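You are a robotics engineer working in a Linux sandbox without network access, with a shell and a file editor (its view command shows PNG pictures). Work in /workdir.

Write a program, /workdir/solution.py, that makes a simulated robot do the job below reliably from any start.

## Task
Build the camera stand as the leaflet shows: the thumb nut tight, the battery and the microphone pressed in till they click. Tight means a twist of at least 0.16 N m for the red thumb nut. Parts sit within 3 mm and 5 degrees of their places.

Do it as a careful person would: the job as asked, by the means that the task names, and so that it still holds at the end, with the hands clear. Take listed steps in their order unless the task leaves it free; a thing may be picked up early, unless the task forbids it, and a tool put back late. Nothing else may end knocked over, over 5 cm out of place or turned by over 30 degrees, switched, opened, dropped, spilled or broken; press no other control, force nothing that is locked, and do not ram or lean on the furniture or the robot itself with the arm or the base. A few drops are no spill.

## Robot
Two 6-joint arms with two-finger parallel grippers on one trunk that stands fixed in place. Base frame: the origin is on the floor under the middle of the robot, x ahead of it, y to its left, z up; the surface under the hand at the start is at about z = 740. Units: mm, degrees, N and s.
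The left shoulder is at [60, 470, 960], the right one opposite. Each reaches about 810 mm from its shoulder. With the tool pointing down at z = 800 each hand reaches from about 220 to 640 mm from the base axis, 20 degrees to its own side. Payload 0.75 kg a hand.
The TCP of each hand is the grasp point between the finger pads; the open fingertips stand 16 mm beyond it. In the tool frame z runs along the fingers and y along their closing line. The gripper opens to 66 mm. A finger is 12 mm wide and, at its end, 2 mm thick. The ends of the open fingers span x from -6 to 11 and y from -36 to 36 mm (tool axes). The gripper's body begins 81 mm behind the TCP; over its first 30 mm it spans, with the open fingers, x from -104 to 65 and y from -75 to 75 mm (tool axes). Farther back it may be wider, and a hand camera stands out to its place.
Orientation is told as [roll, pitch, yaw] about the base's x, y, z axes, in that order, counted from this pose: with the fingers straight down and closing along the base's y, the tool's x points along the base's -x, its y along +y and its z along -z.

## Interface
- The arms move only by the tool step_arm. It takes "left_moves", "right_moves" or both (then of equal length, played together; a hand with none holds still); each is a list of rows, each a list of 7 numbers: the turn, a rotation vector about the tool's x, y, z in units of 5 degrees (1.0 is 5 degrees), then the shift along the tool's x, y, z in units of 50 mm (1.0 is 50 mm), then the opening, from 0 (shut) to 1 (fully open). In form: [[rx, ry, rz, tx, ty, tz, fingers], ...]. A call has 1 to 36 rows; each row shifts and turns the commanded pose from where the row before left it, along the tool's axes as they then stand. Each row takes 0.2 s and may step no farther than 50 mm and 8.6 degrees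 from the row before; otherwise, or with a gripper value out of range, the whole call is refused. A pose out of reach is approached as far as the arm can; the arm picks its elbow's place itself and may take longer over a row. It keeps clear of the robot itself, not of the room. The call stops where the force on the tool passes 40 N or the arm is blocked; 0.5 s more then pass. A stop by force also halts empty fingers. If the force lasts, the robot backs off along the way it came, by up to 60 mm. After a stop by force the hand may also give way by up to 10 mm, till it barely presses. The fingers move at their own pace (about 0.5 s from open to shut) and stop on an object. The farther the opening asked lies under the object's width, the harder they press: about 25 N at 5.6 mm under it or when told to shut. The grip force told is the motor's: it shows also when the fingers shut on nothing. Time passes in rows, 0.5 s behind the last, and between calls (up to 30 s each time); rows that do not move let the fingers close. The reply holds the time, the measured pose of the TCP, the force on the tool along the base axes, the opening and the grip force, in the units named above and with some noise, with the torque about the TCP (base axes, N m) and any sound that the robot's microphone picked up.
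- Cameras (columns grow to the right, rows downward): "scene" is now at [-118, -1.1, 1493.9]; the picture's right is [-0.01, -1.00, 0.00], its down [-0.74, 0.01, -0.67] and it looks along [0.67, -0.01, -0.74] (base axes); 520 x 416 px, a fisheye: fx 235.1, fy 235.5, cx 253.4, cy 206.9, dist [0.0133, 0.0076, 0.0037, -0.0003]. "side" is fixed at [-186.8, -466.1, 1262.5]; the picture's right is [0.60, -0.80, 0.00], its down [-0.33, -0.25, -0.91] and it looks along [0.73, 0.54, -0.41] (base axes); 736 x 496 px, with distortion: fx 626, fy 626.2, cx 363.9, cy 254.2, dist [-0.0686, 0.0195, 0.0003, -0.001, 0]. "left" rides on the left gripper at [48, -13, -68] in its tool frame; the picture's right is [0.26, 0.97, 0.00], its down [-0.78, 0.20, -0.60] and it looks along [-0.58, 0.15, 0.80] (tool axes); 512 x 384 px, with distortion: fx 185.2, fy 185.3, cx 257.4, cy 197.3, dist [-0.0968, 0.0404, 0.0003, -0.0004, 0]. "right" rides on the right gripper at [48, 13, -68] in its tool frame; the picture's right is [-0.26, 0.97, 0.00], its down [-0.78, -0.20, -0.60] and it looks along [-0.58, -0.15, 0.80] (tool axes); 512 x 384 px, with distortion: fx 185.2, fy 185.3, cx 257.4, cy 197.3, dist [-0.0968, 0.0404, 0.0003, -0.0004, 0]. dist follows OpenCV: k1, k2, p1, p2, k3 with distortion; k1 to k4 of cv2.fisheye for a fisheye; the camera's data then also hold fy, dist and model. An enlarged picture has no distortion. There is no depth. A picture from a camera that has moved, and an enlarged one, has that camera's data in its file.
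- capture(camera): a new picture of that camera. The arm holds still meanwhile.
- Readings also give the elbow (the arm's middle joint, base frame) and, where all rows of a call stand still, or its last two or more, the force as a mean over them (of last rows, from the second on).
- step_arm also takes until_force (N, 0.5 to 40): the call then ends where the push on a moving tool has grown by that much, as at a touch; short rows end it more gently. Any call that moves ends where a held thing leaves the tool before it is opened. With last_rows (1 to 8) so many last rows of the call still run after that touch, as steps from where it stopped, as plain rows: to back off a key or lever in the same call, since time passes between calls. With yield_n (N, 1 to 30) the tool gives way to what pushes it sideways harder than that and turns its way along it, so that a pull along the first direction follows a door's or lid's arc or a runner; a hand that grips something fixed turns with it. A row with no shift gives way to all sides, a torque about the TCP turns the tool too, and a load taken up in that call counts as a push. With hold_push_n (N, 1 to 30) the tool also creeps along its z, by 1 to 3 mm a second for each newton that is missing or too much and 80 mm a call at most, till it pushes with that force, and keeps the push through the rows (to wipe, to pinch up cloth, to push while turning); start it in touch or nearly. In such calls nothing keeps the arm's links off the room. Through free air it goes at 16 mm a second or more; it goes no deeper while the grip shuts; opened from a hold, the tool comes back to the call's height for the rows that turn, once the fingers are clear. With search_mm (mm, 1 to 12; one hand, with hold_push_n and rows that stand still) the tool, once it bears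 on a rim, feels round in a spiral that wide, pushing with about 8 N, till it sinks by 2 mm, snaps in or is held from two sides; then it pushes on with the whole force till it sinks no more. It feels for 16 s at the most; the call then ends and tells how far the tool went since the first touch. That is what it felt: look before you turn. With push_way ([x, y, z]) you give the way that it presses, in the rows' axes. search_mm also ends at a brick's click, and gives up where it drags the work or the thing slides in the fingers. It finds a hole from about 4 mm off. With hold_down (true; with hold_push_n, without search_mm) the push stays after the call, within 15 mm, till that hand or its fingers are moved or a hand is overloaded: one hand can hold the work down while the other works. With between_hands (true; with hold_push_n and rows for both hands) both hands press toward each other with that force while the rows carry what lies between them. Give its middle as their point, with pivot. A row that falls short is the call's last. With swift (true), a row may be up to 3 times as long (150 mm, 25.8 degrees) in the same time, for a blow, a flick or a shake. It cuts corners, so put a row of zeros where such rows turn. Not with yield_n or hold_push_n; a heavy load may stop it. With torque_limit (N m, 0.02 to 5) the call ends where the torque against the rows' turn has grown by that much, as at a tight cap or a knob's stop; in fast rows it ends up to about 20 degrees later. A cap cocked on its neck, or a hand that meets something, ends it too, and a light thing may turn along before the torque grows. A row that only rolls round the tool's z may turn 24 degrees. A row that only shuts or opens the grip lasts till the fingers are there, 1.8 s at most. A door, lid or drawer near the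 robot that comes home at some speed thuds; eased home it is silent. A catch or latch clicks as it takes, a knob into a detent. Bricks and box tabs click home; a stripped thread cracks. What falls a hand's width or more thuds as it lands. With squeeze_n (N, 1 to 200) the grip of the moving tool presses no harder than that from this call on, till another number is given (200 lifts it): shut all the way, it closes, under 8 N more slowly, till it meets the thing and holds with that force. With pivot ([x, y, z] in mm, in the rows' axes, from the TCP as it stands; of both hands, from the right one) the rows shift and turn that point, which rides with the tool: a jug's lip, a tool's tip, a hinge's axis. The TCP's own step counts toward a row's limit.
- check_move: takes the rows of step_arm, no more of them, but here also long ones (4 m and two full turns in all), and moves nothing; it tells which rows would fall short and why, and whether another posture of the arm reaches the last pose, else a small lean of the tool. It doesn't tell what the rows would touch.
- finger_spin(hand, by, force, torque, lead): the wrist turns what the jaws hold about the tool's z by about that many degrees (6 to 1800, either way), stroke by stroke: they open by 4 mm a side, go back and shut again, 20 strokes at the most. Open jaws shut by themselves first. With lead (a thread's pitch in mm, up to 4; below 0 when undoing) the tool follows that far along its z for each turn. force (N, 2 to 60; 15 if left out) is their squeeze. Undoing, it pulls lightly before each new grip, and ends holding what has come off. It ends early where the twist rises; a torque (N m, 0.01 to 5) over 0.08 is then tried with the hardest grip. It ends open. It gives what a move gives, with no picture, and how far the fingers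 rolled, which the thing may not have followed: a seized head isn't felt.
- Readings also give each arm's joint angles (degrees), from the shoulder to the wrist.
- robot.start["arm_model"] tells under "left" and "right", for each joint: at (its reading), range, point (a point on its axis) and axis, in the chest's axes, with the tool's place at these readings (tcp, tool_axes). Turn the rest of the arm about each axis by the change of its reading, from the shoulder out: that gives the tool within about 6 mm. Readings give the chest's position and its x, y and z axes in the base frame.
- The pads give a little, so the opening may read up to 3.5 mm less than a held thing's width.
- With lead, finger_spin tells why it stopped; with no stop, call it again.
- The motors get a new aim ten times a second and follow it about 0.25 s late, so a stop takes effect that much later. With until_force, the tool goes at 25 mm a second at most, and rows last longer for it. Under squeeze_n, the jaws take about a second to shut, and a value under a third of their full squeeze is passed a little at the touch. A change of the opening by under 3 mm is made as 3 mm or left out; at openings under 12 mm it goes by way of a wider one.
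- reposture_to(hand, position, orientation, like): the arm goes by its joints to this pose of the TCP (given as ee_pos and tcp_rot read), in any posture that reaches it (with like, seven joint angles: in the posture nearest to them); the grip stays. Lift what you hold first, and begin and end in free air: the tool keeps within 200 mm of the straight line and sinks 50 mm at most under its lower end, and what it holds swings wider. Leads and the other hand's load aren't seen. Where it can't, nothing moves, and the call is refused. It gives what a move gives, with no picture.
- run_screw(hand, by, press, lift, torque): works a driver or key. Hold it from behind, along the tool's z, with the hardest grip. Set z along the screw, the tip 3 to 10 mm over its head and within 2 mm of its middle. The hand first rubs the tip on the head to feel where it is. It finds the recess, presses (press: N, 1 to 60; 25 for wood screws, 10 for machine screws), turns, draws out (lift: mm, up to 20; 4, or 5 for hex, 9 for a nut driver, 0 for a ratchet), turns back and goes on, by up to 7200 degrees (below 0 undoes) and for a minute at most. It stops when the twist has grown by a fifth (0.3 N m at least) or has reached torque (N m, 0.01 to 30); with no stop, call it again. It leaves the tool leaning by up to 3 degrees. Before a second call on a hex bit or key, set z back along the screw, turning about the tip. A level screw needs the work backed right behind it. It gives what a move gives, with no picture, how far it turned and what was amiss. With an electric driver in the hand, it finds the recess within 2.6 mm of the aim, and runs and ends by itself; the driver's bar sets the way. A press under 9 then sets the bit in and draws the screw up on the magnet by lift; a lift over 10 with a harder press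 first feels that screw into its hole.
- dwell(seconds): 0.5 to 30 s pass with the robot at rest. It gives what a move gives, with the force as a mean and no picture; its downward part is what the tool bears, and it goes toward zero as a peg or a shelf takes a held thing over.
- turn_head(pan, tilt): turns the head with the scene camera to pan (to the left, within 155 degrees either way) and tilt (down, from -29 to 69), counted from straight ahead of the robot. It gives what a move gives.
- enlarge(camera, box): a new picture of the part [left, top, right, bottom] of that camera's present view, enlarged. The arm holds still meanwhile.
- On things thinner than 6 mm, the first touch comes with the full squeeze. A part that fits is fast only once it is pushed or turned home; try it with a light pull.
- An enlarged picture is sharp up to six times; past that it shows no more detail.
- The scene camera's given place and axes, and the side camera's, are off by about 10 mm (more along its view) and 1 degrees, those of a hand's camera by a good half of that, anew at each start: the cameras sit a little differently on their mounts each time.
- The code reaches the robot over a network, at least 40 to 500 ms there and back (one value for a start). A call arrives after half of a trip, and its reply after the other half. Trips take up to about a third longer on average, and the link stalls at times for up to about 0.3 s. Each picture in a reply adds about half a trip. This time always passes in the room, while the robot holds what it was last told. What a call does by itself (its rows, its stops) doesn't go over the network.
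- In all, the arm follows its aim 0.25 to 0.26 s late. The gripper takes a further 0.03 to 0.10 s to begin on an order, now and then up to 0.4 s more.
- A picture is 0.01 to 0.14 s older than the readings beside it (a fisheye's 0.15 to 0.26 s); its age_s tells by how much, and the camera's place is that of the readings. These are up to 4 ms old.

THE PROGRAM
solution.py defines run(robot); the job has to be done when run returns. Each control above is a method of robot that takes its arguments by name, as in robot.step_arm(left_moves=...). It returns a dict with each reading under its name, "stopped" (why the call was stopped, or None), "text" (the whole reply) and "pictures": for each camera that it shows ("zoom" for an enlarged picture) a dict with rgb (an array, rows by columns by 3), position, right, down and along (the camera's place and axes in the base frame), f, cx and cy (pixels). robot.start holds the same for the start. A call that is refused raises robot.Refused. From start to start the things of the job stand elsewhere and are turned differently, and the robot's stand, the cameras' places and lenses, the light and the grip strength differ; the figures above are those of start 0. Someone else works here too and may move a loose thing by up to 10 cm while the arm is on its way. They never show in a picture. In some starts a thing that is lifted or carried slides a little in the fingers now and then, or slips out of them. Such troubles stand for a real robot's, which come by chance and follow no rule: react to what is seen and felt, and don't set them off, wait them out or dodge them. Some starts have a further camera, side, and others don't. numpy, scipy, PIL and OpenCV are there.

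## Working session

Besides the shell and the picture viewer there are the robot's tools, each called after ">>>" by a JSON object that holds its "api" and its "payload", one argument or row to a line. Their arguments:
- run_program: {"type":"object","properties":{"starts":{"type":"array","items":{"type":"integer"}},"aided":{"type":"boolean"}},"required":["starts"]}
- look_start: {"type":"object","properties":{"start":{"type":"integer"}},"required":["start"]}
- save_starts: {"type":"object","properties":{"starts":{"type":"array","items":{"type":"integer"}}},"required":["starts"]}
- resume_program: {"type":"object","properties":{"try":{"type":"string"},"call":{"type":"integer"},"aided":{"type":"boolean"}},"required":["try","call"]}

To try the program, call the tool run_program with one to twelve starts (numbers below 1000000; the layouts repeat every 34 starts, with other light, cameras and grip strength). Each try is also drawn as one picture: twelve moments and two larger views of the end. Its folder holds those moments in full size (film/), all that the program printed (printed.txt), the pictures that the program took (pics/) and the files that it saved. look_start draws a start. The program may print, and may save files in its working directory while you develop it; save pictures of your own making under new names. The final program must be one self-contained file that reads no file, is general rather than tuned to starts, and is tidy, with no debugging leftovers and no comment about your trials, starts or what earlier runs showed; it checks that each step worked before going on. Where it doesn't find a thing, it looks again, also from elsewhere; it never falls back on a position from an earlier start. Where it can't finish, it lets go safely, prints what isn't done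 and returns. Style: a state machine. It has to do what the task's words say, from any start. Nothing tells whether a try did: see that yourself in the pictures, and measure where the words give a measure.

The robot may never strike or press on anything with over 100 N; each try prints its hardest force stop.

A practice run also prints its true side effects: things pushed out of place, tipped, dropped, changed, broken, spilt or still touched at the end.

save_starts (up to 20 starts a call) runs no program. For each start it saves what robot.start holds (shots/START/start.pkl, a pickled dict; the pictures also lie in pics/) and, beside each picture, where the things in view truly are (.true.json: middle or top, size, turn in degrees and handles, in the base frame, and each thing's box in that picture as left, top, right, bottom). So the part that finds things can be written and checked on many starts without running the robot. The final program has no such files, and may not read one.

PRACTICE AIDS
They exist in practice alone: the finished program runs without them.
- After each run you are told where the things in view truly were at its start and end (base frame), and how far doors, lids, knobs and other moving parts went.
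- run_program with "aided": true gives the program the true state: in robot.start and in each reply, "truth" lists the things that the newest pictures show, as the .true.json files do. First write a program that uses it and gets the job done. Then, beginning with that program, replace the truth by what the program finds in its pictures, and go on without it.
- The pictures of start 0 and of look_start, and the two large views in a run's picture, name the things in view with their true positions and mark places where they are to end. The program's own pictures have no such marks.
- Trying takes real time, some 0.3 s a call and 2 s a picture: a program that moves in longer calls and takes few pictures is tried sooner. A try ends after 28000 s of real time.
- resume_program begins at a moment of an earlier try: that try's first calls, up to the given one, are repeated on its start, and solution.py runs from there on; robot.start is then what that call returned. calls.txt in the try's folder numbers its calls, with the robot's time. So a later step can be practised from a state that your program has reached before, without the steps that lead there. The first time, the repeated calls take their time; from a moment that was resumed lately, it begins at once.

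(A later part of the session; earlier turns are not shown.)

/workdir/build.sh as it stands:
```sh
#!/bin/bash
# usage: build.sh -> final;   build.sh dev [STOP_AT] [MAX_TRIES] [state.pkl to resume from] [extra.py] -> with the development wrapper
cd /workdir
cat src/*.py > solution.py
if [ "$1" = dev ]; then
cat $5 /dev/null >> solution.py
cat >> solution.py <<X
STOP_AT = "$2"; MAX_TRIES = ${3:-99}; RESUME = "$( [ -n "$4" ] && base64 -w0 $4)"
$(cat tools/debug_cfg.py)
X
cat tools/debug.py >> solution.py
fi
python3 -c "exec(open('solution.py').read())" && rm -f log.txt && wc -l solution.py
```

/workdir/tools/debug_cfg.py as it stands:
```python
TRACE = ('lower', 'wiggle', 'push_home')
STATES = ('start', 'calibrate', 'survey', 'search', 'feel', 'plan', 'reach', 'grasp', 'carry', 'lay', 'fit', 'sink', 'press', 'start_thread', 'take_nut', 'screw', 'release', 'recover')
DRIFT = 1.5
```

View /workdir/runs/072_start4137/film.png

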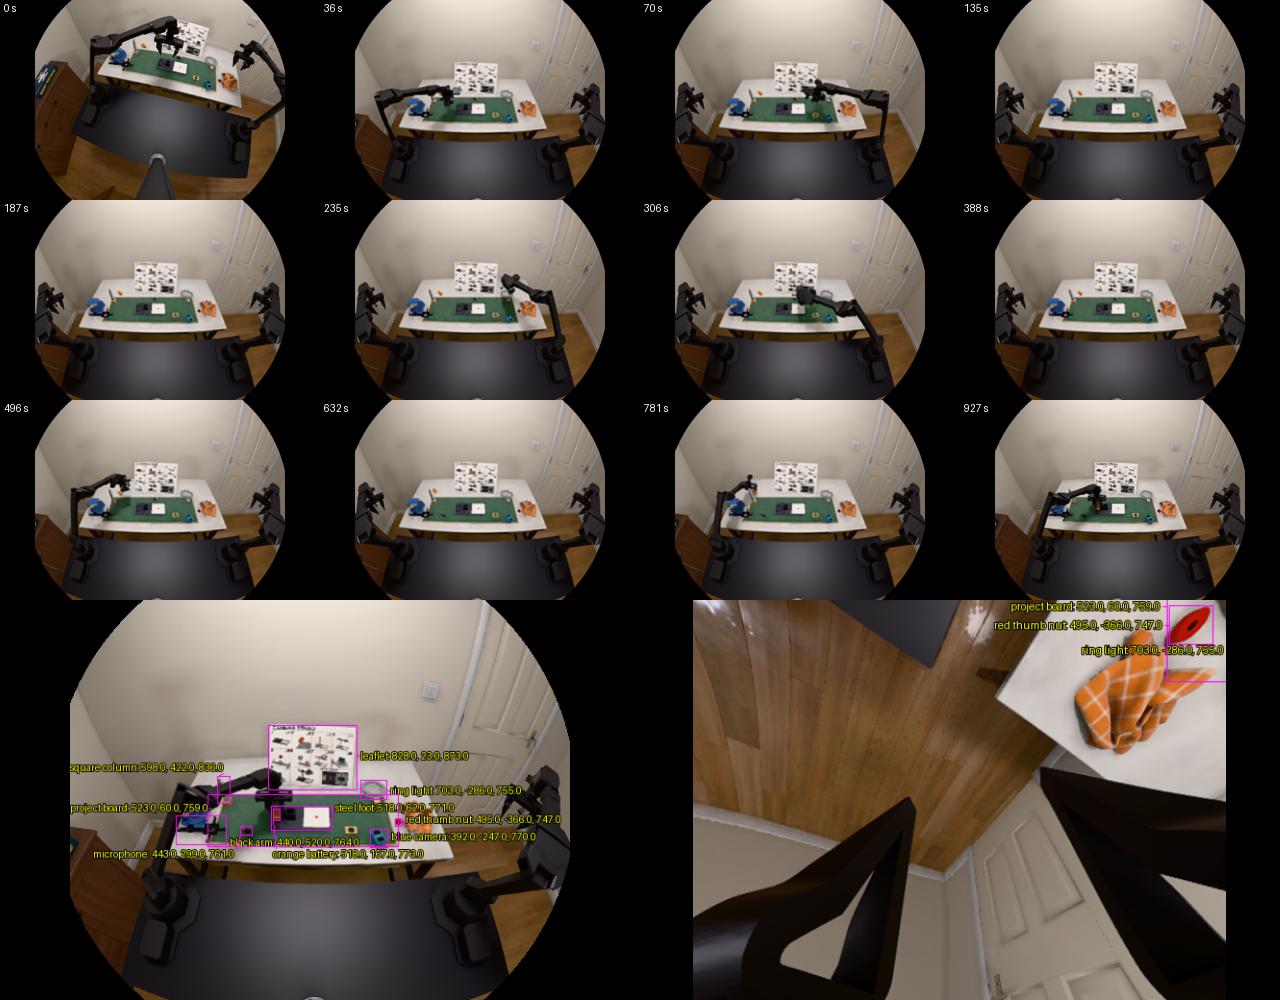

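```bash
cd /workdir && ./build.sh && cp solution.py exp/sol073.py && md5sum solution.py && awk 'length>120{print FILENAME": "FNR}' solution.py; grep -n 'LOG\|pickle\|open(\|truth\|STOP_AT' solution.py; python3 -m pyflakes solution.py 2>&1 | head; sed -n 1,16p solution.py; diff exp/sol069.py solution.py
```

```text
2626 solution.py
2b42634832e78516557a499471523553  solution.py
python3.13: No module named pyflakes
"""Builds the camera stand of the leaflet with two arms.

The parts are known as simple meshes. They are found and followed by fitting those meshes to the
pictures; the fixed board is the reference that calibrates the cameras and the soft arms. A state
machine takes each part through look, pick, (re-lay), fit and check, in the leaflet's order.
A part that the head camera misses is sought with the hands' cameras, or felt for under cloth.
Units: mm, degrees, N. Poses are 4 x 4 matrices.
"""
import copy
import functools
import itertools

import cv2
import numpy as np
from scipy.spatial.transform import Rotation

1469a1470,1475
> def in_line_with_fingers(points):
>     """Which of these points of the tool's frame the fingers cover, seen along their closing line."""
>     x, back = points[:, 0], FINGERTIP - points[:, 2]
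>     return (back > -2) & (x > -2.5 - 0.36 * back) & (x < 9.5 + 0.31 * back)
> 
> 
1472,1475c1478,1479
<     x, y, z = points.T
<     back = FINGERTIP - z
<     hit = (back > -2) & (x > -2.5 - 0.36 * back) & (x < 9.5 + 0.31 * back) \
<         & (np.abs(y) > width / 2 + 2 + 0.07 * back) & (np.abs(y) < width / 2 + 14 + 0.38 * back)
---
>     outside, back = np.abs(points[:, 1]) - width / 2, FINGERTIP - points[:, 2]
>     hit = in_line_with_fingers(points) & (outside > 2 + 0.07 * back) & (outside < 14 + 0.38 * back)
1562a1567
> SKEWS = -45, -35, -25, -15, 15, 25, 35, 45
1593a1599,1612
>     def askew(self, part, up):
>         """These grasps turned about a part's upward direction, with the jaws wide enough to pass round it."""
>         skin, turned = np.r_[part.skin, part.corners], []
>         level = (self.poses[..., :3, 2] @ up < -0.25) & (np.abs(self.poses[..., :3, 1] @ up) < 0.3)
>         for (kind, twin), angle in itertools.product(np.argwhere(level), SKEWS):
>             proper = self.poses[kind, twin]
>             G = twist(np.r_[0, 0, 0, angle * up], apply(proper, PINCH)) @ proper
>             points = apply(inv(G), skin)
>             across = points[in_line_with_fingers(points), 1]
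>             if len(across) and np.ptp(across) < FULL_OPENING - 8:
>                 turned.append(([G @ shift(y=(across.min() + across.max()) / 2)], 2 * np.ceil(np.ptp(across) / 2),
>                                self.costs[kind] + abs(angle) / 15))
>         return Grasps(*zip(*turned)) if turned else self
> 
1622,1623c1641,1642
<     def __init__(self, part, arm, grasp, width, target, final, room, cost=0.0):
<         self.part, self.arm, self.grasp, self.width = part, arm, grasp, width
---
>     def __init__(self, part, arm, grasp, width, target, final, room, cost=0.0, askew=False):
>         self.part, self.arm, self.grasp, self.width, self.askew = part, arm, grasp, width, askew
1700,1701c1719,1722
<         """The move that brings a part into the open, if the stand is going to make it hard to take."""
<         for room in (ROOM, SNUG):
---
>         """The move that brings a part into the open, if the stand is going to make it hard to take.
> 
>         Its cost is infinite if no hand can take the part, now or then."""
>         for room in (ROOM, SNUG, GRAZING):
1704,1705c1725,1726
<             if later < min(now + REGRASP_COST / 3, np.inf) or self.penalties[part].max() > 2:
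<                 break
---
>             if later < (np.inf if room == GRAZING else now + REGRASP_COST / 3) or self.penalties[part].max() > 2:
>                 return None
1708,1709c1729,1730
<                 return move
<         return None
---
>                 break
>         return move
1720,1721c1741,1758
<     def next_move(self, due, things):
<         """The best move toward fitting the part that is due, or None."""
---
>     def fetching(self, move, things):
>         """In place of a move that cannot be made: the jaws close on its part askew, and set it on the mat."""
>         part, options = move.part, [move]
>         pose, relief = things[part], Relief(without(things, part), SNUG)
>         grasps = self.grasps[part].askew(part, pose[2, :3])
>         for arm in self.arms:
>             start, twins = grasps.rate(arm, pose, relief, part.rise, 20, 75)
>             kind = np.argmin(start)
>             grasp, width = grasps.poses[kind, twins[kind]], grasps.widths[kind]
>             spots = free_spots(part, [arm, arm], relief) if np.isfinite(start[kind]) else []
>             for spot, yaw in itertools.product(spots, range(0, 360, 20)):
>                 place = part.lying(pose[2, :3], yaw, *spot)
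>                 cost = start[kind] + Grasps([[grasp]], [width], [0]).rate(arm, place, relief, 40, 20, 75)[0][0]
>                 options.append(Move(part, arm, grasp, width, place, False, SNUG, cost, askew=True))
>         return min(options, key=lambda option: option.cost)
> 
>     def next_move(self, due, things, searches):
>         """The best move toward fitting the part that is due; an infinite cost asks for a closer look at its part."""
1724c1761,1764
<             if move := self.rescue(part, things):
---
>             move = self.rescue(part, things)
>             if move and move.cost == np.inf and searches[part]:
>                 move = self.fetching(move, things)
>             if move and (move.cost < np.inf or searches[part] < 2):
1732c1772
<         if not np.isfinite(move.cost):
---
>         if move.cost == np.inf:
1734c1774
<         return move if np.isfinite(move.cost) else None
---
>         return self.fetching(move, things) if move.cost == np.inf and searches[due] else move
2114,2115c2154,2155
<         width = self.move.width
<         return self.grip is not None and max(width - 5, EMPTY) < self.move.arm.width < width + 2.5
---
>         least = EMPTY if self.move.askew else max(self.move.width - 5, EMPTY)
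>         return self.grip is not None and least < self.move.arm.width < self.move.width + 2.5
2332a2373
>         supposed = [] if part.pose is None else [part.middle()]
2335c2376
<         for spot in LOOKOUTS if part.pose is None else [part.middle()[:2]] + LOOKOUTS:
---
>         for spot in [middle[:2] for middle in supposed] + LOOKOUTS:
2339a2381
>                 self.barred[part] += [middle for middle in supposed if np.linalg.norm(part.middle() - middle) > 60]
2378c2420
<         """Chooses the next pick and place; where there is none, the part that is due gets a closer look."""
---
>         """Chooses the next pick and place; a part for which there is none gets a closer look."""
2380,2381c2422,2424
<         self.move = self.planner.next_move(self.part, self.things())
<         if self.move is None:
---
>         move = self.planner.next_move(self.part, self.things(), self.searches)
>         self.part = move.part
>         if move.cost == np.inf:
2384,2385c2427,2428
<         self.part = self.move.part
<         self.make_way_for(self.move.arm)
---
>         self.move = move
>         self.make_way_for(move.arm)
2422a2466,2467
>         if self.move.askew:
>             return self.lay
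```

>>> {"api": "run_program", "payload": {
  "starts": [5055,5032,5033,5034,5035,5036,5037,5038,5039,5040,5041,5042]
}}

```text
start 5055: the program ran to its end; ended at 2329 s after 1009 calls; force stops 0; side effects: none; picture: runs/073_start5055/film.png
truly, at the start (base frame, mm): square column middle [598.0, 422.0, 836.0], turned -90.0 degrees; black arm middle [440.0, 520.0, 764.0], turned -89.0 degrees; steel counterweight middle [563.0, -415.0, 752.0], turned 23.0 degrees; ring light middle [703.0, -286.0, 755.0], turned 9.0 degrees; blue camera middle [392.0, -247.0, 770.0], turned 17.0 degrees; orange battery middle [723.0, 392.0, 753.0], turned -45.0 degrees; red thumb nut middle [495.0, -366.0, 747.0], turned 5.0 degrees; microphone middle [639.0, 15.0, 761.0], turned -64.0 degrees; steel foot middle [518.0, 63.0, 771.0], turned -90.0 degrees; project board middle [523.0, 60.0, 759.0], turned -90.0 degrees
truly, at the end (base frame, mm): square column middle [520.0, 104.0, 846.0], turned -90.0 degrees; black arm middle [521.0, 52.0, 916.0], turned -90.0 degrees; steel counterweight middle [520.0, 164.0, 921.0], turned 57.0 degrees; ring light middle [521.0, -7.0, 913.0], turned 22.0 degrees; blue camera middle [521.0, -8.0, 913.0], turned -90.0 degrees; orange battery middle [520.0, 167.0, 772.0], turned -90.0 degrees; red thumb nut middle [520.0, 103.0, 929.0], turned -19.0 degrees; microphone middle [522.0, -9.0, 950.0], turned -179.0 degrees
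No hand can bring the counterweight to its place from where it seems to lie.
Setback: the counterweight is not to be seen.
Setback: the jaws do not hold the counterweight.
No hand can bring the counterweight to its place from where it seems to lie.
No hand can bring the counterweight to its place from where it seems to lie.
Setback: the ring light is not where it was.

start 5032: the program ran to its end; ended at 1902 s after 814 calls; force stops 0; side effects: none; picture: runs/073_start5032/film.png
truly, at the start (base frame, mm): square column middle [598.0, 372.0, 836.0], turned -90.0 degrees; black arm middle [521.0, 245.0, 767.0], turned 0.0 degrees; steel counterweight middle [411.0, -259.0, 761.0], turned -30.0 degrees; ring light middle [562.0, -237.0, 758.0], turned -85.0 degrees; blue camera middle [339.0, 10.0, 761.0], turned 144.0 degrees; orange battery middle [427.0, 361.0, 762.0], turned -17.0 degrees; red thumb nut middle [703.0, -187.0, 747.0], turned 23.0 degrees; microphone middle [612.0, -90.0, 761.0], turned 179.0 degrees; steel foot middle [518.0, 13.0, 771.0], turned -90.0 degrees; project board middle [523.0, 10.0, 759.0], turned -90.0 degrees
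truly, at the end (base frame, mm): square column middle [518.0, 54.0, 846.0], turned 0.0 degrees; black arm middle [519.0, 2.0, 916.0], turned -89.0 degrees; steel counterweight middle [518.0, 114.0, 921.0], turned -93.0 degrees; ring light middle [520.0, -57.0, 913.0], turned -161.0 degrees; blue camera middle [520.0, -57.0, 912.0], turned -89.0 degrees; orange battery middle [518.0, 117.0, 772.0], turned 90.0 degrees; red thumb nut middle [518.0, 53.0, 929.0], turned 42.0 degrees; microphone middle [521.0, -58.0, 950.0], turned -140.0 degrees
Setback: the jaws do not hold the column.

start 5033: the program ran to its end; ended at 1737 s after 847 calls; force stops 0; side effects: none; picture: runs/073_start5033/film.png
truly, at the start (base frame, mm): square column middle [598.0, 472.0, 836.0], turned -90.0 degrees; black arm middle [521.0, 345.0, 767.0], turned 0.0 degrees; steel counterweight middle [356.0, -323.0, 752.0], turned 2.0 degrees; ring light middle [632.0, -235.0, 758.0], turned -24.0 degrees; blue camera middle [652.0, 162.0, 770.0], turned -68.0 degrees; orange battery middle [522.0, 555.0, 753.0], turned -157.0 degrees; red thumb nut middle [345.0, -257.0, 747.0], turned -40.0 degrees; microphone middle [419.0, -187.0, 761.0], turned -177.0 degrees; steel foot middle [518.0, 113.0, 771.0], turned -90.0 degrees; project board middle [523.0, 110.0, 759.0], turned -90.0 degrees
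truly, at the end (base frame, mm): square column middle [519.0, 153.0, 846.0], turned 0.0 degrees; black arm middle [519.0, 102.0, 916.0], turned -90.0 degrees; steel counterweight middle [520.0, 214.0, 921.0], turned 125.0 degrees; ring light middle [519.0, 43.0, 913.0], turned 55.0 degrees; blue camera middle [519.0, 42.0, 912.0], turned 90.0 degrees; orange battery middle [519.0, 216.0, 772.0], turned -90.0 degrees; red thumb nut middle [519.0, 152.0, 929.0], turned -178.0 degrees; microphone middle [518.0, 41.0, 950.0], turned 179.0 degrees
Setback: the left arm was stopped: stopped in row 11 (left hand): the held thing left the tool; the commanded pose is now the measured one.
Setback: the battery lies otherwise than it seemed.

start 5034: the program ran to its end; ended at 1716 s after 795 calls; force stops 0; side effects: none; picture: runs/073_start5034/film.png
truly, at the start (base frame, mm): square column middle [548.0, 372.0, 836.0], turned -90.0 degrees; black arm middle [471.0, 245.0, 767.0], turned 0.0 degrees; steel counterweight middle [462.0, -397.0, 757.0], turned 53.0 degrees; ring light middle [643.0, -328.0, 756.0], turned -8.0 degrees; blue camera middle [294.0, -56.0, 761.0], turned -104.0 degrees; orange battery middle [355.0, 366.0, 762.0], turned -134.0 degrees; red thumb nut middle [471.0, -188.0, 756.0], turned -112.0 degrees; microphone middle [627.0, -73.0, 756.0], turned 51.0 degrees; steel foot middle [468.0, 13.0, 771.0], turned -90.0 degrees; project board middle [473.0, 10.0, 759.0], turned -90.0 degrees
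truly, at the end (base frame, mm): square column middle [468.0, 54.0, 846.0], turned 180.0 degrees; black arm middle [469.0, 2.0, 916.0], turned -90.0 degrees; steel counterweight middle [468.0, 114.0, 921.0], turned 84.0 degrees; ring light middle [469.0, -57.0, 913.0], turned 50.0 degrees; blue camera middle [469.0, -57.0, 912.0], turned 91.0 degrees; orange battery middle [468.0, 117.0, 772.0], turned 90.0 degrees; red thumb nut middle [469.0, 53.0, 929.0], turned 160.0 degrees; microphone middle [469.0, -58.0, 950.0], turned 62.0 degrees
Setback: the right arm was stopped: stopped in row 13 (right hand): the held thing left the tool; the commanded pose is now the measured one.
Setback: the microphone is not where it was.

start 5035: the program ran to its end; ended at 1510 s after 755 calls; force stops 0; side effects: none; picture: runs/073_start5035/film.png
truly, at the start (base frame, mm): square column middle [548.0, 472.0, 836.0], turned -90.0 degrees; black arm middle [471.0, 345.0, 767.0], turned 0.0 degrees; steel counterweight middle [527.0, -310.0, 752.0], turned 17.0 degrees; ring light middle [535.0, -115.0, 758.0], turned -90.0 degrees; blue camera middle [269.0, -106.0, 761.0], turned 82.0 degrees; orange battery middle [350.0, 459.0, 762.0], turned -116.0 degrees; red thumb nut middle [352.0, -204.0, 756.0], turned -89.0 degrees; microphone middle [657.0, -209.0, 752.0], turned 74.0 degrees; steel foot middle [468.0, 113.0, 771.0], turned -90.0 degrees; project board middle [473.0, 110.0, 759.0], turned -90.0 degrees
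truly, at the end (base frame, mm): square column middle [469.0, 154.0, 846.0], turned -90.0 degrees; black arm middle [469.0, 102.0, 916.0], turned -90.0 degrees; steel counterweight middle [469.0, 214.0, 921.0], turned -98.0 degrees; ring light middle [468.0, 43.0, 913.0], turned -144.0 degrees; blue camera middle [469.0, 43.0, 912.0], turned -90.0 degrees; orange battery middle [469.0, 217.0, 772.0], turned -90.0 degrees; red thumb nut middle [468.0, 152.0, 929.0], turned 114.0 degrees; microphone middle [469.0, 41.0, 950.0], turned -58.0 degrees

start 5036: the program ran to its end; ended at 1620 s after 807 calls; force stops 0; side effects: none; picture: runs/073_start5036/film.png
truly, at the start (base frame, mm): square column middle [548.0, 372.0, 836.0], turned -90.0 degrees; black arm middle [471.0, 245.0, 767.0], turned 0.0 degrees; steel counterweight middle [572.0, -428.0, 752.0], turned -169.0 degrees; ring light middle [456.0, -269.0, 758.0], turned 83.0 degrees; blue camera middle [288.0, -76.0, 761.0], turned 65.0 degrees; orange battery middle [632.0, 458.0, 753.0], turned -149.0 degrees; red thumb nut middle [649.0, -290.0, 747.0], turned 131.0 degrees; microphone middle [617.0, -43.0, 761.0], turned 64.0 degrees; steel foot middle [468.0, 13.0, 771.0], turned -90.0 degrees; project board middle [473.0, 10.0, 759.0], turned -90.0 degrees
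truly, at the end (base frame, mm): square column middle [468.0, 54.0, 846.0], turned 180.0 degrees; black arm middle [469.0, 2.0, 916.0], turned -90.0 degrees; steel counterweight middle [469.0, 114.0, 921.0], turned 78.0 degrees; ring light middle [470.0, -56.0, 913.0], turned -112.0 degrees; blue camera middle [469.0, -57.0, 912.0], turned -90.0 degrees; orange battery middle [468.0, 117.0, 772.0], turned 90.0 degrees; red thumb nut middle [469.0, 53.0, 929.0], turned -145.0 degrees; microphone middle [469.0, -58.0, 950.0], turned -92.0 degrees
Setback: the right arm was stopped: stopped in row 7 (right hand): the held thing left the tool; the commanded pose is now the measured one.
Setback: the right arm was stopped: stopped in row 7 (right hand): the held thing left the tool; the commanded pose is now the measured one.
Setback: the microphone lies otherwise than it seemed.

start 5037: the program ran to its end; ended at 1424 s after 715 calls; force stops 0; side effects: none; picture: runs/073_start5037/film.png
truly, at the start (base frame, mm): square column middle [548.0, 522.0, 836.0], turned -90.0 degrees; black arm middle [471.0, 395.0, 767.0], turned 0.0 degrees; steel counterweight middle [554.0, -248.0, 757.0], turned -76.0 degrees; ring light middle [639.0, -138.0, 756.0], turned 86.0 degrees; blue camera middle [601.0, 187.0, 770.0], turned -170.0 degrees; orange battery middle [288.0, 340.0, 753.0], turned -72.0 degrees; red thumb nut middle [296.0, -48.0, 747.0], turned -169.0 degrees; microphone middle [385.0, -49.0, 770.0], turned 108.0 degrees; steel foot middle [468.0, 163.0, 771.0], turned -90.0 degrees; project board middle [473.0, 160.0, 759.0], turned -90.0 degrees
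truly, at the end (base frame, mm): square column middle [469.0, 204.0, 846.0], turned -90.0 degrees; black arm middle [469.0, 152.0, 916.0], turned -89.0 degrees; steel counterweight middle [468.0, 264.0, 921.0], turned 131.0 degrees; ring light middle [470.0, 93.0, 913.0], turned 106.0 degrees; blue camera middle [470.0, 92.0, 912.0], turned 91.0 degrees; orange battery middle [469.0, 267.0, 772.0], turned -90.0 degrees; red thumb nut middle [469.0, 203.0, 929.0], turned -142.0 degrees; microphone middle [470.0, 91.0, 950.0], turned 102.0 degrees
Setback: the counterweight is not where it was.

start 5038: the program ran to its end; ended at 1602 s after 775 calls; force stops 0; side effects: none; picture: runs/073_start5038/film.png
truly, at the start (base frame, mm): square column middle [598.0, 322.0, 836.0], turned -90.0 degrees; black arm middle [521.0, 195.0, 767.0], turned 0.0 degrees; steel counterweight middle [408.0, -445.0, 758.0], turned 135.0 degrees; ring light middle [585.0, -265.0, 758.0], turned -90.0 degrees; blue camera middle [377.0, -295.0, 770.0], turned 58.0 degrees; orange battery middle [530.0, 313.0, 762.0], turned 77.0 degrees; red thumb nut middle [357.0, -81.0, 747.0], turned 101.0 degrees; microphone middle [417.0, -379.0, 761.0], turned -24.0 degrees; steel foot middle [518.0, -37.0, 771.0], turned -90.0 degrees; project board middle [523.0, -40.0, 759.0], turned -90.0 degrees
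truly, at the end (base frame, mm): square column middle [518.0, 4.0, 846.0], turned -90.0 degrees; black arm middle [519.0, -48.0, 916.0], turned -90.0 degrees; steel counterweight middle [518.0, 65.0, 921.0], turned -81.0 degrees; ring light middle [519.0, -107.0, 913.0], turned -148.0 degrees; blue camera middle [520.0, -107.0, 912.0], turned 91.0 degrees; orange battery middle [518.0, 67.0, 772.0], turned 90.0 degrees; red thumb nut middle [519.0, 3.0, 929.0], turned 165.0 degrees; microphone middle [520.0, -108.0, 950.0], turned -115.0 degrees
Setback: the counterweight is not where it was.

start 5039: the program ran to its end; ended at 1511 s after 772 calls; force stops 0; side effects: none; picture: runs/073_start5039/film.png
truly, at the start (base frame, mm): square column middle [598.0, 372.0, 836.0], turned -90.0 degrees; black arm middle [423.0, 315.0, 767.0], turned -94.0 degrees; steel counterweight middle [378.0, -277.0, 761.0], turned 13.0 degrees; ring light middle [591.0, -197.0, 758.0], turned -84.0 degrees; blue camera middle [343.0, 44.0, 761.0], turned -180.0 degrees; orange battery middle [711.0, 322.0, 753.0], turned 171.0 degrees; red thumb nut middle [348.0, -339.0, 747.0], turned 38.0 degrees; microphone middle [628.0, -364.0, 761.0], turned -5.0 degrees; steel foot middle [518.0, 13.0, 771.0], turned -90.0 degrees; project board middle [523.0, 10.0, 759.0], turned -90.0 degrees
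truly, at the end (base frame, mm): square column middle [519.0, 54.0, 846.0], turned 0.0 degrees; black arm middle [519.0, 2.0, 916.0], turned -89.0 degrees; steel counterweight middle [518.0, 114.0, 921.0], turned -14.0 degrees; ring light middle [520.0, -57.0, 913.0], turned -67.0 degrees; blue camera middle [520.0, -57.0, 913.0], turned -89.0 degrees; orange battery middle [519.0, 117.0, 772.0], turned 90.0 degrees; red thumb nut middle [519.0, 52.0, 929.0], turned 132.0 degrees; microphone middle [520.0, -59.0, 950.0], turned -79.0 degrees

start 5040: the program ran to its end; ended at 1507 s after 711 calls; force stops 0; side effects: none; picture: runs/073_start5040/film.png
truly, at the start (base frame, mm): square column middle [548.0, 472.0, 836.0], turned -90.0 degrees; black arm middle [471.0, 345.0, 767.0], turned 0.0 degrees; steel counterweight middle [313.0, -136.0, 758.0], turned -45.0 degrees; ring light middle [535.0, -115.0, 758.0], turned -90.0 degrees; blue camera middle [348.0, 105.0, 770.0], turned -134.0 degrees; orange battery middle [360.0, 481.0, 762.0], turned 69.0 degrees; red thumb nut middle [504.0, -362.0, 747.0], turned -24.0 degrees; microphone middle [368.0, -250.0, 761.0], turned -108.0 degrees; steel foot middle [468.0, 113.0, 771.0], turned -90.0 degrees; project board middle [473.0, 110.0, 759.0], turned -90.0 degrees
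truly, at the end (base frame, mm): square column middle [469.0, 154.0, 846.0], turned -90.0 degrees; black arm middle [469.0, 102.0, 916.0], turned -89.0 degrees; steel counterweight middle [468.0, 214.0, 921.0], turned -9.0 degrees; ring light middle [470.0, 43.0, 913.0], turned -106.0 degrees; blue camera middle [470.0, 42.0, 913.0], turned 91.0 degrees; orange battery middle [468.0, 217.0, 772.0], turned 90.0 degrees; red thumb nut middle [469.0, 153.0, 929.0], turned -106.0 degrees; microphone middle [470.0, 41.0, 950.0], turned -176.0 degrees
Setback: the left arm was stopped: stopped in row 7 (left hand): the held thing left the tool; the commanded pose is now the measured one.
Setback: the thumb nut has slid too far in the jaws.

start 5041: the program ran to its end; ended at 1673 s after 858 calls; force stops 0; side effects: none; picture: runs/073_start5041/film.png
truly, at the start (base frame, mm): square column middle [598.0, 472.0, 836.0], turned -90.0 degrees; black arm middle [521.0, 345.0, 767.0], turned 0.0 degrees; steel counterweight middle [526.0, -302.0, 757.0], turned 105.0 degrees; ring light middle [585.0, -115.0, 758.0], turned -90.0 degrees; blue camera middle [548.0, -230.0, 770.0], turned 12.0 degrees; orange battery middle [349.0, 193.0, 757.0], turned 21.0 degrees; red thumb nut middle [399.0, 17.0, 756.0], turned -63.0 degrees; microphone middle [720.0, -267.0, 752.0], turned 145.0 degrees; steel foot middle [518.0, 113.0, 771.0], turned -90.0 degrees; project board middle [523.0, 110.0, 759.0], turned -90.0 degrees
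truly, at the end (base frame, mm): square column middle [518.0, 154.0, 846.0], turned -90.0 degrees; black arm middle [518.0, 102.0, 916.0], turned -90.0 degrees; steel counterweight middle [518.0, 215.0, 921.0], turned -141.0 degrees; ring light middle [519.0, 44.0, 913.0], turned -81.0 degrees; blue camera middle [519.0, 43.0, 912.0], turned 91.0 degrees; orange battery middle [518.0, 217.0, 772.0], turned 90.0 degrees; red thumb nut middle [518.0, 153.0, 929.0], turned -86.0 degrees; microphone middle [519.0, 42.0, 950.0], turned 139.0 degrees
Setback: the battery is not where it was.
Setback: the left arm was stopped: stopped in row 11 (left hand): the held thing left the tool; the commanded pose is now the measured one.
Setback: the microphone lies otherwise than it seemed.
Setback: the microphone lies otherwise than it seemed.

start 5042: the program ran to its end; ended at 1348 s after 714 calls; force stops 0; side effects: none; picture: runs/073_start5042/film.png
truly, at the start (base frame, mm): square column middle [548.0, 422.0, 836.0], turned -90.0 degrees; black arm middle [471.0, 295.0, 767.0], turned 0.0 degrees; steel counterweight middle [291.0, -281.0, 752.0], turned 129.0 degrees; ring light middle [535.0, -165.0, 758.0], turned -90.0 degrees; blue camera middle [359.0, -259.0, 770.0], turned -85.0 degrees; orange battery middle [356.0, 158.0, 762.0], turned 113.0 degrees; red thumb nut middle [366.0, 71.0, 756.0], turned -162.0 degrees; microphone middle [346.0, -193.0, 761.0], turned 118.0 degrees; steel foot middle [468.0, 63.0, 771.0], turned -90.0 degrees; project board middle [473.0, 60.0, 759.0], turned -90.0 degrees
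truly, at the end (base frame, mm): square column middle [469.0, 103.0, 846.0], turned 0.0 degrees; black arm middle [469.0, 52.0, 916.0], turned -90.0 degrees; steel counterweight middle [469.0, 164.0, 921.0], turned -140.0 degrees; ring light middle [469.0, -7.0, 913.0], turned -102.0 degrees; blue camera middle [470.0, -7.0, 912.0], turned -90.0 degrees; orange battery middle [469.0, 166.0, 772.0], turned -90.0 degrees; red thumb nut middle [469.0, 102.0, 929.0], turned -139.0 degrees; microphone middle [470.0, -9.0, 950.0], turned -101.0 degrees
```

View /workdir/runs/073_start5055/film.png

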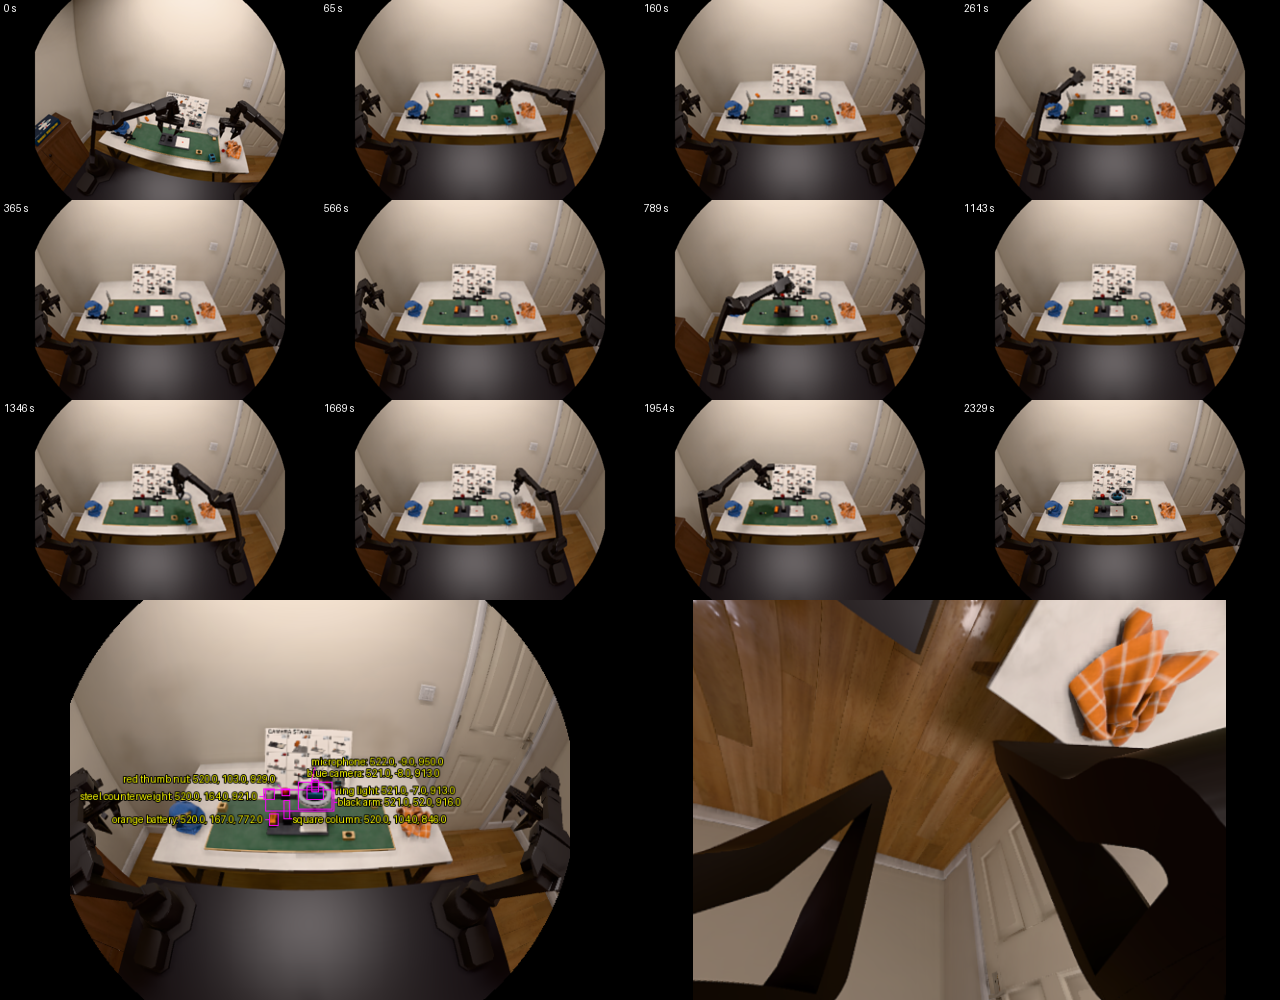

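```bash
cd /workdir; md5sum solution.py exp/sol073.py; ls runs/073_start5055/film
```

```text
2b42634832e78516557a499471523553  solution.py
2b42634832e78516557a499471523553  exp/sol073.py
00_0s.png
01_65s.png
02_160s.png
03_261s.png
04_365s.png
05_566s.png
06_789s.png
07_1143s.png
08_1346s.png
09_1669s.png
10_1954s.png
11_2329s.png
```

>>> {"api": "run_program", "payload": {
  "starts": [5043,5044,5045,5046,5047,5048,5049,5050,5051,5052,5053,5054]
}}

```text
start 5043: the program ran to its end; ended at 1549 s after 714 calls; force stops 0; side effects: none; picture: runs/074_start5043/film.png
truly, at the start (base frame, mm): square column middle [548.0, 472.0, 836.0], turned -90.0 degrees; black arm middle [401.0, 361.0, 767.0], turned -173.0 degrees; steel counterweight middle [499.0, -262.0, 761.0], turned 148.0 degrees; ring light middle [535.0, -115.0, 758.0], turned -90.0 degrees; blue camera middle [330.0, -339.0, 761.0], turned 10.0 degrees; orange battery middle [466.0, 524.0, 758.0], turned -168.0 degrees; red thumb nut middle [695.0, -192.0, 747.0], turned 23.0 degrees; microphone middle [341.0, -22.0, 761.0], turned 71.0 degrees; steel foot middle [468.0, 113.0, 771.0], turned -90.0 degrees; project board middle [473.0, 110.0, 759.0], turned -90.0 degrees
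truly, at the end (base frame, mm): square column middle [469.0, 153.0, 846.0], turned -90.0 degrees; black arm middle [470.0, 102.0, 916.0], turned -90.0 degrees; steel counterweight middle [469.0, 214.0, 921.0], turned 55.0 degrees; ring light middle [470.0, 42.0, 913.0], turned -103.0 degrees; blue camera middle [471.0, 42.0, 912.0], turned 90.0 degrees; orange battery middle [469.0, 216.0, 772.0], turned -90.0 degrees; red thumb nut middle [469.0, 152.0, 929.0], turned 74.0 degrees; microphone middle [471.0, 41.0, 950.0], turned -77.0 degrees
Setback: the battery is not where it was.

start 5044: the program ran to its end; ended at 1542 s after 774 calls; force stops 0; side effects: none; picture: runs/074_start5044/film.png
truly, at the start (base frame, mm): square column middle [548.0, 472.0, 836.0], turned -90.0 degrees; black arm middle [414.0, 359.0, 767.0], turned 7.0 degrees; steel counterweight middle [400.0, -279.0, 761.0], turned -27.0 degrees; ring light middle [535.0, -115.0, 758.0], turned -90.0 degrees; blue camera middle [300.0, -201.0, 761.0], turned 167.0 degrees; orange battery middle [663.0, 393.0, 753.0], turned -83.0 degrees; red thumb nut middle [512.0, -324.0, 747.0], turned 178.0 degrees; microphone middle [725.0, -213.0, 752.0], turned 14.0 degrees; steel foot middle [468.0, 113.0, 771.0], turned -90.0 degrees; project board middle [473.0, 110.0, 759.0], turned -90.0 degrees
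truly, at the end (base frame, mm): square column middle [469.0, 154.0, 846.0], turned -90.0 degrees; black arm middle [469.0, 102.0, 916.0], turned -90.0 degrees; steel counterweight middle [469.0, 214.0, 921.0], turned 53.0 degrees; ring light middle [469.0, 43.0, 913.0], turned -105.0 degrees; blue camera middle [469.0, 43.0, 912.0], turned 90.0 degrees; orange battery middle [469.0, 217.0, 772.0], turned -90.0 degrees; red thumb nut middle [469.0, 153.0, 929.0], turned -48.0 degrees; microphone middle [469.0, 42.0, 950.0], turned 72.0 degrees
Setback: the arm is not where it was.
Setback: the counterweight has slid too far in the jaws.

start 5045: the program ran to its end; ended at 1651 s after 849 calls; force stops 0; side effects: none; picture: runs/074_start5045/film.png
truly, at the start (base frame, mm): square column middle [548.0, 422.0, 836.0], turned -90.0 degrees; black arm middle [387.0, 316.0, 767.0], turned 178.0 degrees; steel counterweight middle [512.0, -412.0, 752.0], turned -118.0 degrees; ring light middle [498.0, -177.0, 758.0], turned 74.0 degrees; blue camera middle [346.0, 47.0, 770.0], turned 29.0 degrees; orange battery middle [463.0, 434.0, 762.0], turned -136.0 degrees; red thumb nut middle [353.0, -140.0, 756.0], turned 86.0 degrees; microphone middle [671.0, -341.0, 752.0], turned 164.0 degrees; steel foot middle [468.0, 63.0, 771.0], turned -90.0 degrees; project board middle [473.0, 60.0, 759.0], turned -90.0 degrees
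truly, at the end (base frame, mm): square column middle [470.0, 103.0, 846.0], turned 90.0 degrees; black arm middle [470.0, 52.0, 916.0], turned -90.0 degrees; steel counterweight middle [470.0, 164.0, 921.0], turned -108.0 degrees; ring light middle [470.0, -7.0, 913.0], turned -6.0 degrees; blue camera middle [471.0, -8.0, 912.0], turned 90.0 degrees; orange battery middle [470.0, 166.0, 772.0], turned 90.0 degrees; red thumb nut middle [470.0, 102.0, 929.0], turned 139.0 degrees; microphone middle [471.0, -9.0, 950.0], turned 166.0 degrees
Setback: the left arm was stopped: stopped in row 9 (left hand): the held thing left the tool; the commanded pose is now the measured one.
Setback: the jaws do not hold the battery.

start 5046: the program ran to its end; ended at 1564 s after 822 calls; force stops 0; side effects: none; picture: runs/074_start5046/film.png
truly, at the start (base frame, mm): square column middle [598.0, 372.0, 836.0], turned -90.0 degrees; black arm middle [521.0, 245.0, 767.0], turned 0.0 degrees; steel counterweight middle [450.0, -321.0, 761.0], turned -130.0 degrees; ring light middle [612.0, -212.0, 758.0], turned -113.0 degrees; blue camera middle [351.0, -129.0, 761.0], turned -31.0 degrees; orange battery middle [399.0, 365.0, 762.0], turned -62.0 degrees; red thumb nut middle [476.0, -384.0, 756.0], turned 95.0 degrees; microphone middle [678.0, -410.0, 752.0], turned -107.0 degrees; steel foot middle [518.0, 13.0, 771.0], turned -90.0 degrees; project board middle [523.0, 10.0, 759.0], turned -90.0 degrees
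truly, at the end (base frame, mm): square column middle [518.0, 54.0, 846.0], turned 0.0 degrees; black arm middle [519.0, 2.0, 916.0], turned -90.0 degrees; steel counterweight middle [518.0, 114.0, 921.0], turned 127.0 degrees; ring light middle [519.0, -57.0, 913.0], turned -103.0 degrees; blue camera middle [520.0, -57.0, 912.0], turned 91.0 degrees; orange battery middle [518.0, 117.0, 772.0], turned 90.0 degrees; red thumb nut middle [518.0, 53.0, 929.0], turned 40.0 degrees; microphone middle [520.0, -58.0, 950.0], turned -123.0 degrees

start 5047: the program ran to its end; ended at 1422 s after 743 calls; force stops 0; side effects: none; picture: runs/074_start5047/film.png
truly, at the start (base frame, mm): square column middle [598.0, 422.0, 836.0], turned -90.0 degrees; black arm middle [521.0, 295.0, 767.0], turned 0.0 degrees; steel counterweight middle [590.0, -375.0, 752.0], turned -45.0 degrees; ring light middle [531.0, -236.0, 758.0], turned 51.0 degrees; blue camera middle [696.0, -329.0, 761.0], turned 49.0 degrees; orange battery middle [337.0, 216.0, 753.0], turned 177.0 degrees; red thumb nut middle [343.0, 9.0, 747.0], turned 125.0 degrees; microphone middle [332.0, -235.0, 752.0], turned 128.0 degrees; steel foot middle [518.0, 63.0, 771.0], turned -90.0 degrees; project board middle [523.0, 60.0, 759.0], turned -90.0 degrees
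truly, at the end (base frame, mm): square column middle [518.0, 104.0, 846.0], turned -90.0 degrees; black arm middle [519.0, 52.0, 916.0], turned -90.0 degrees; steel counterweight middle [518.0, 164.0, 921.0], turned -12.0 degrees; ring light middle [520.0, -7.0, 913.0], turned 164.0 degrees; blue camera middle [520.0, -7.0, 913.0], turned 91.0 degrees; orange battery middle [518.0, 167.0, 772.0], turned -90.0 degrees; red thumb nut middle [518.0, 103.0, 929.0], turned 85.0 degrees; microphone middle [520.0, -8.0, 950.0], turned -177.0 degrees

start 5048: the program ran to its end; ended at 1430 s after 701 calls; force stops 0; side effects: none; picture: runs/074_start5048/film.png
truly, at the start (base frame, mm): square column middle [598.0, 422.0, 836.0], turned -90.0 degrees; black arm middle [521.0, 295.0, 767.0], turned 0.0 degrees; steel counterweight middle [474.0, -202.0, 761.0], turned -54.0 degrees; ring light middle [624.0, -192.0, 758.0], turned -114.0 degrees; blue camera middle [356.0, 28.0, 761.0], turned -179.0 degrees; orange battery middle [369.0, 137.0, 761.0], turned -136.0 degrees; red thumb nut middle [375.0, -120.0, 756.0], turned 158.0 degrees; microphone middle [385.0, -275.0, 761.0], turned -74.0 degrees; steel foot middle [518.0, 63.0, 771.0], turned -90.0 degrees; project board middle [523.0, 60.0, 759.0], turned -90.0 degrees
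truly, at the end (base frame, mm): square column middle [519.0, 104.0, 846.0], turned -90.0 degrees; black arm middle [518.0, 52.0, 916.0], turned -90.0 degrees; steel counterweight middle [519.0, 165.0, 921.0], turned -5.0 degrees; ring light middle [518.0, -7.0, 913.0], turned -62.0 degrees; blue camera middle [518.0, -7.0, 913.0], turned -90.0 degrees; orange battery middle [518.0, 167.0, 772.0], turned 90.0 degrees; red thumb nut middle [519.0, 103.0, 929.0], turned -127.0 degrees; microphone middle [519.0, -8.0, 950.0], turned -91.0 degrees

start 5049: the program ran to its end; ended at 1478 s after 830 calls; force stops 0; side effects: none; picture: runs/074_start5049/film.png
truly, at the start (base frame, mm): square column middle [598.0, 422.0, 836.0], turned -90.0 degrees; black arm middle [521.0, 295.0, 767.0], turned 0.0 degrees; steel counterweight middle [378.0, -64.0, 761.0], turned 125.0 degrees; ring light middle [592.0, -173.0, 758.0], turned 96.0 degrees; blue camera middle [482.0, -362.0, 761.0], turned 47.0 degrees; orange battery middle [529.0, 444.0, 762.0], turned -52.0 degrees; red thumb nut middle [559.0, -396.0, 747.0], turned -173.0 degrees; microphone middle [653.0, -289.0, 761.0], turned 171.0 degrees; steel foot middle [518.0, 63.0, 771.0], turned -90.0 degrees; project board middle [523.0, 60.0, 759.0], turned -90.0 degrees
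truly, at the end (base frame, mm): square column middle [518.0, 104.0, 846.0], turned -90.0 degrees; black arm middle [519.0, 52.0, 916.0], turned -89.0 degrees; steel counterweight middle [518.0, 164.0, 921.0], turned 84.0 degrees; ring light middle [520.0, -6.0, 913.0], turned 52.0 degrees; blue camera middle [520.0, -7.0, 912.0], turned 91.0 degrees; orange battery middle [518.0, 167.0, 772.0], turned -90.0 degrees; red thumb nut middle [518.0, 103.0, 929.0], turned 120.0 degrees; microphone middle [520.0, -8.0, 950.0], turned -138.0 degrees

start 5050: the program ran to its end; ended at 1479 s after 774 calls; force stops 0; side effects: none; picture: runs/074_start5050/film.png
truly, at the start (base frame, mm): square column middle [598.0, 372.0, 836.0], turned -90.0 degrees; black arm middle [476.0, 259.0, 767.0], turned 180.0 degrees; steel counterweight middle [724.0, -323.0, 752.0], turned 86.0 degrees; ring light middle [575.0, -224.0, 758.0], turned -166.0 degrees; blue camera middle [346.0, -77.0, 761.0], turned 170.0 degrees; orange battery middle [405.0, 144.0, 762.0], turned 140.0 degrees; red thumb nut middle [350.0, -239.0, 747.0], turned 10.0 degrees; microphone middle [539.0, -424.0, 752.0], turned -95.0 degrees; steel foot middle [518.0, 13.0, 771.0], turned -90.0 degrees; project board middle [523.0, 10.0, 759.0], turned -90.0 degrees
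truly, at the end (base frame, mm): square column middle [518.0, 54.0, 846.0], turned -90.0 degrees; black arm middle [519.0, 2.0, 916.0], turned -90.0 degrees; steel counterweight middle [519.0, 115.0, 921.0], turned 27.0 degrees; ring light middle [519.0, -57.0, 913.0], turned -135.0 degrees; blue camera middle [520.0, -57.0, 912.0], turned -90.0 degrees; orange battery middle [518.0, 117.0, 772.0], turned -90.0 degrees; red thumb nut middle [519.0, 53.0, 929.0], turned -88.0 degrees; microphone middle [520.0, -58.0, 950.0], turned -105.0 degrees

start 5051: the program ran to its end; ended at 1496 s after 763 calls; force stops 0; side effects: none; picture: runs/074_start5051/film.png
truly, at the start (base frame, mm): square column middle [548.0, 322.0, 836.0], turned -90.0 degrees; black arm middle [471.0, 195.0, 767.0], turned 0.0 degrees; steel counterweight middle [289.0, -317.0, 752.0], turned 180.0 degrees; ring light middle [535.0, -265.0, 758.0], turned -90.0 degrees; blue camera middle [589.0, -89.0, 770.0], turned 121.0 degrees; orange battery middle [665.0, 316.0, 753.0], turned -9.0 degrees; red thumb nut middle [288.0, -125.0, 747.0], turned -69.0 degrees; microphone middle [299.0, -249.0, 752.0], turned -1.0 degrees; steel foot middle [468.0, -37.0, 771.0], turned -90.0 degrees; project board middle [473.0, -40.0, 759.0], turned -90.0 degrees
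truly, at the end (base frame, mm): square column middle [469.0, 4.0, 846.0], turned -90.0 degrees; black arm middle [470.0, -48.0, 916.0], turned -89.0 degrees; steel counterweight middle [469.0, 64.0, 921.0], turned 120.0 degrees; ring light middle [472.0, -107.0, 913.0], turned 152.0 degrees; blue camera middle [471.0, -107.0, 913.0], turned 91.0 degrees; orange battery middle [468.0, 67.0, 772.0], turned -90.0 degrees; red thumb nut middle [470.0, 2.0, 929.0], turned -141.0 degrees; microphone middle [472.0, -108.0, 950.0], turned -75.0 degrees

start 5052: the program ran to its end; ended at 1577 s after 757 calls; force stops 0; side effects: none; picture: runs/074_start5052/film.png
truly, at the start (base frame, mm): square column middle [598.0, 522.0, 836.0], turned -90.0 degrees; black arm middle [414.0, 524.0, 767.0], turned 128.0 degrees; steel counterweight middle [499.0, -20.0, 761.0], turned 98.0 degrees; ring light middle [632.0, -70.0, 758.0], turned -81.0 degrees; blue camera middle [398.0, 40.0, 770.0], turned -4.0 degrees; orange battery middle [658.0, 562.0, 761.0], turned 130.0 degrees; microphone middle [365.0, -121.0, 755.0], turned 132.0 degrees; steel foot middle [518.0, 163.0, 771.0], turned -90.0 degrees; project board middle [523.0, 160.0, 759.0], turned -90.0 degrees
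truly, at the end (base frame, mm): square column middle [519.0, 204.0, 846.0], turned 90.0 degrees; black arm middle [520.0, 152.0, 916.0], turned -89.0 degrees; steel counterweight middle [518.0, 264.0, 921.0], turned -5.0 degrees; ring light middle [521.0, 93.0, 913.0], turned -89.0 degrees; blue camera middle [521.0, 93.0, 912.0], turned -89.0 degrees; orange battery middle [519.0, 267.0, 772.0], turned 90.0 degrees; red thumb nut middle [519.0, 203.0, 929.0], turned -15.0 degrees; microphone middle [521.0, 92.0, 950.0], turned -93.0 degrees
Setback: the left arm was stopped: stopped in row 6 (left hand): the held thing left the tool; the commanded pose is now the measured one.
Setback: the left arm was stopped: stopped in row 7 (left hand): the held thing left the tool; the commanded pose is now the measured one.

start 5053: the program ran to its end; ended at 1439 s after 772 calls; force stops 0; side effects: none; picture: runs/074_start5053/film.png
truly, at the start (base frame, mm): square column middle [548.0, 322.0, 836.0], turned -90.0 degrees; black arm middle [356.0, 259.0, 767.0], turned -107.0 degrees; steel counterweight middle [400.0, -314.0, 761.0], turned 155.0 degrees; ring light middle [567.0, -280.0, 758.0], turned -95.0 degrees; blue camera middle [600.0, -90.0, 770.0], turned 22.0 degrees; orange battery middle [605.0, 313.0, 762.0], turned 3.0 degrees; red thumb nut middle [282.0, -213.0, 747.0], turned -170.0 degrees; microphone middle [580.0, -158.0, 761.0], turned 77.0 degrees; steel foot middle [468.0, -37.0, 771.0], turned -90.0 degrees; project board middle [473.0, -40.0, 759.0], turned -90.0 degrees
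truly, at the end (base frame, mm): square column middle [469.0, 3.0, 846.0], turned -90.0 degrees; black arm middle [470.0, -48.0, 916.0], turned -90.0 degrees; steel counterweight middle [469.0, 64.0, 921.0], turned -68.0 degrees; ring light middle [471.0, -107.0, 913.0], turned 172.0 degrees; blue camera middle [470.0, -108.0, 913.0], turned 91.0 degrees; orange battery middle [469.0, 66.0, 772.0], turned 90.0 degrees; red thumb nut middle [469.0, 2.0, 929.0], turned 84.0 degrees; microphone middle [470.0, -109.0, 950.0], turned 137.0 degrees
Setback: the microphone lies otherwise than it seemed.
Setback: the microphone lies otherwise than it seemed.

start 5054: the program ran to its end; ended at 1476 s after 731 calls; force stops 0; side effects: none; picture: runs/074_start5054/film.png
truly, at the start (base frame, mm): square column middle [548.0, 422.0, 836.0], turned -90.0 degrees; black arm middle [387.0, 450.0, 767.0], turned -119.0 degrees; steel counterweight middle [569.0, -349.0, 757.0], turned 39.0 degrees; ring light middle [524.0, -156.0, 758.0], turned 2.0 degrees; blue camera middle [294.0, -234.0, 761.0], turned -76.0 degrees; orange battery middle [291.0, 213.0, 753.0], turned -13.0 degrees; red thumb nut middle [305.0, 41.0, 747.0], turned -25.0 degrees; microphone middle [431.0, -305.0, 761.0], turned -70.0 degrees; steel foot middle [468.0, 63.0, 771.0], turned -90.0 degrees; project board middle [473.0, 60.0, 759.0], turned -90.0 degrees
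truly, at the end (base frame, mm): square column middle [469.0, 103.0, 846.0], turned 90.0 degrees; black arm middle [470.0, 52.0, 916.0], turned -90.0 degrees; steel counterweight middle [469.0, 164.0, 921.0], turned -108.0 degrees; ring light middle [470.0, -7.0, 913.0], turned -77.0 degrees; blue camera middle [471.0, -7.0, 912.0], turned 90.0 degrees; orange battery middle [469.0, 166.0, 772.0], turned -90.0 degrees; red thumb nut middle [469.0, 102.0, 929.0], turned -90.0 degrees; microphone middle [471.0, -8.0, 950.0], turned -109.0 degrees
```

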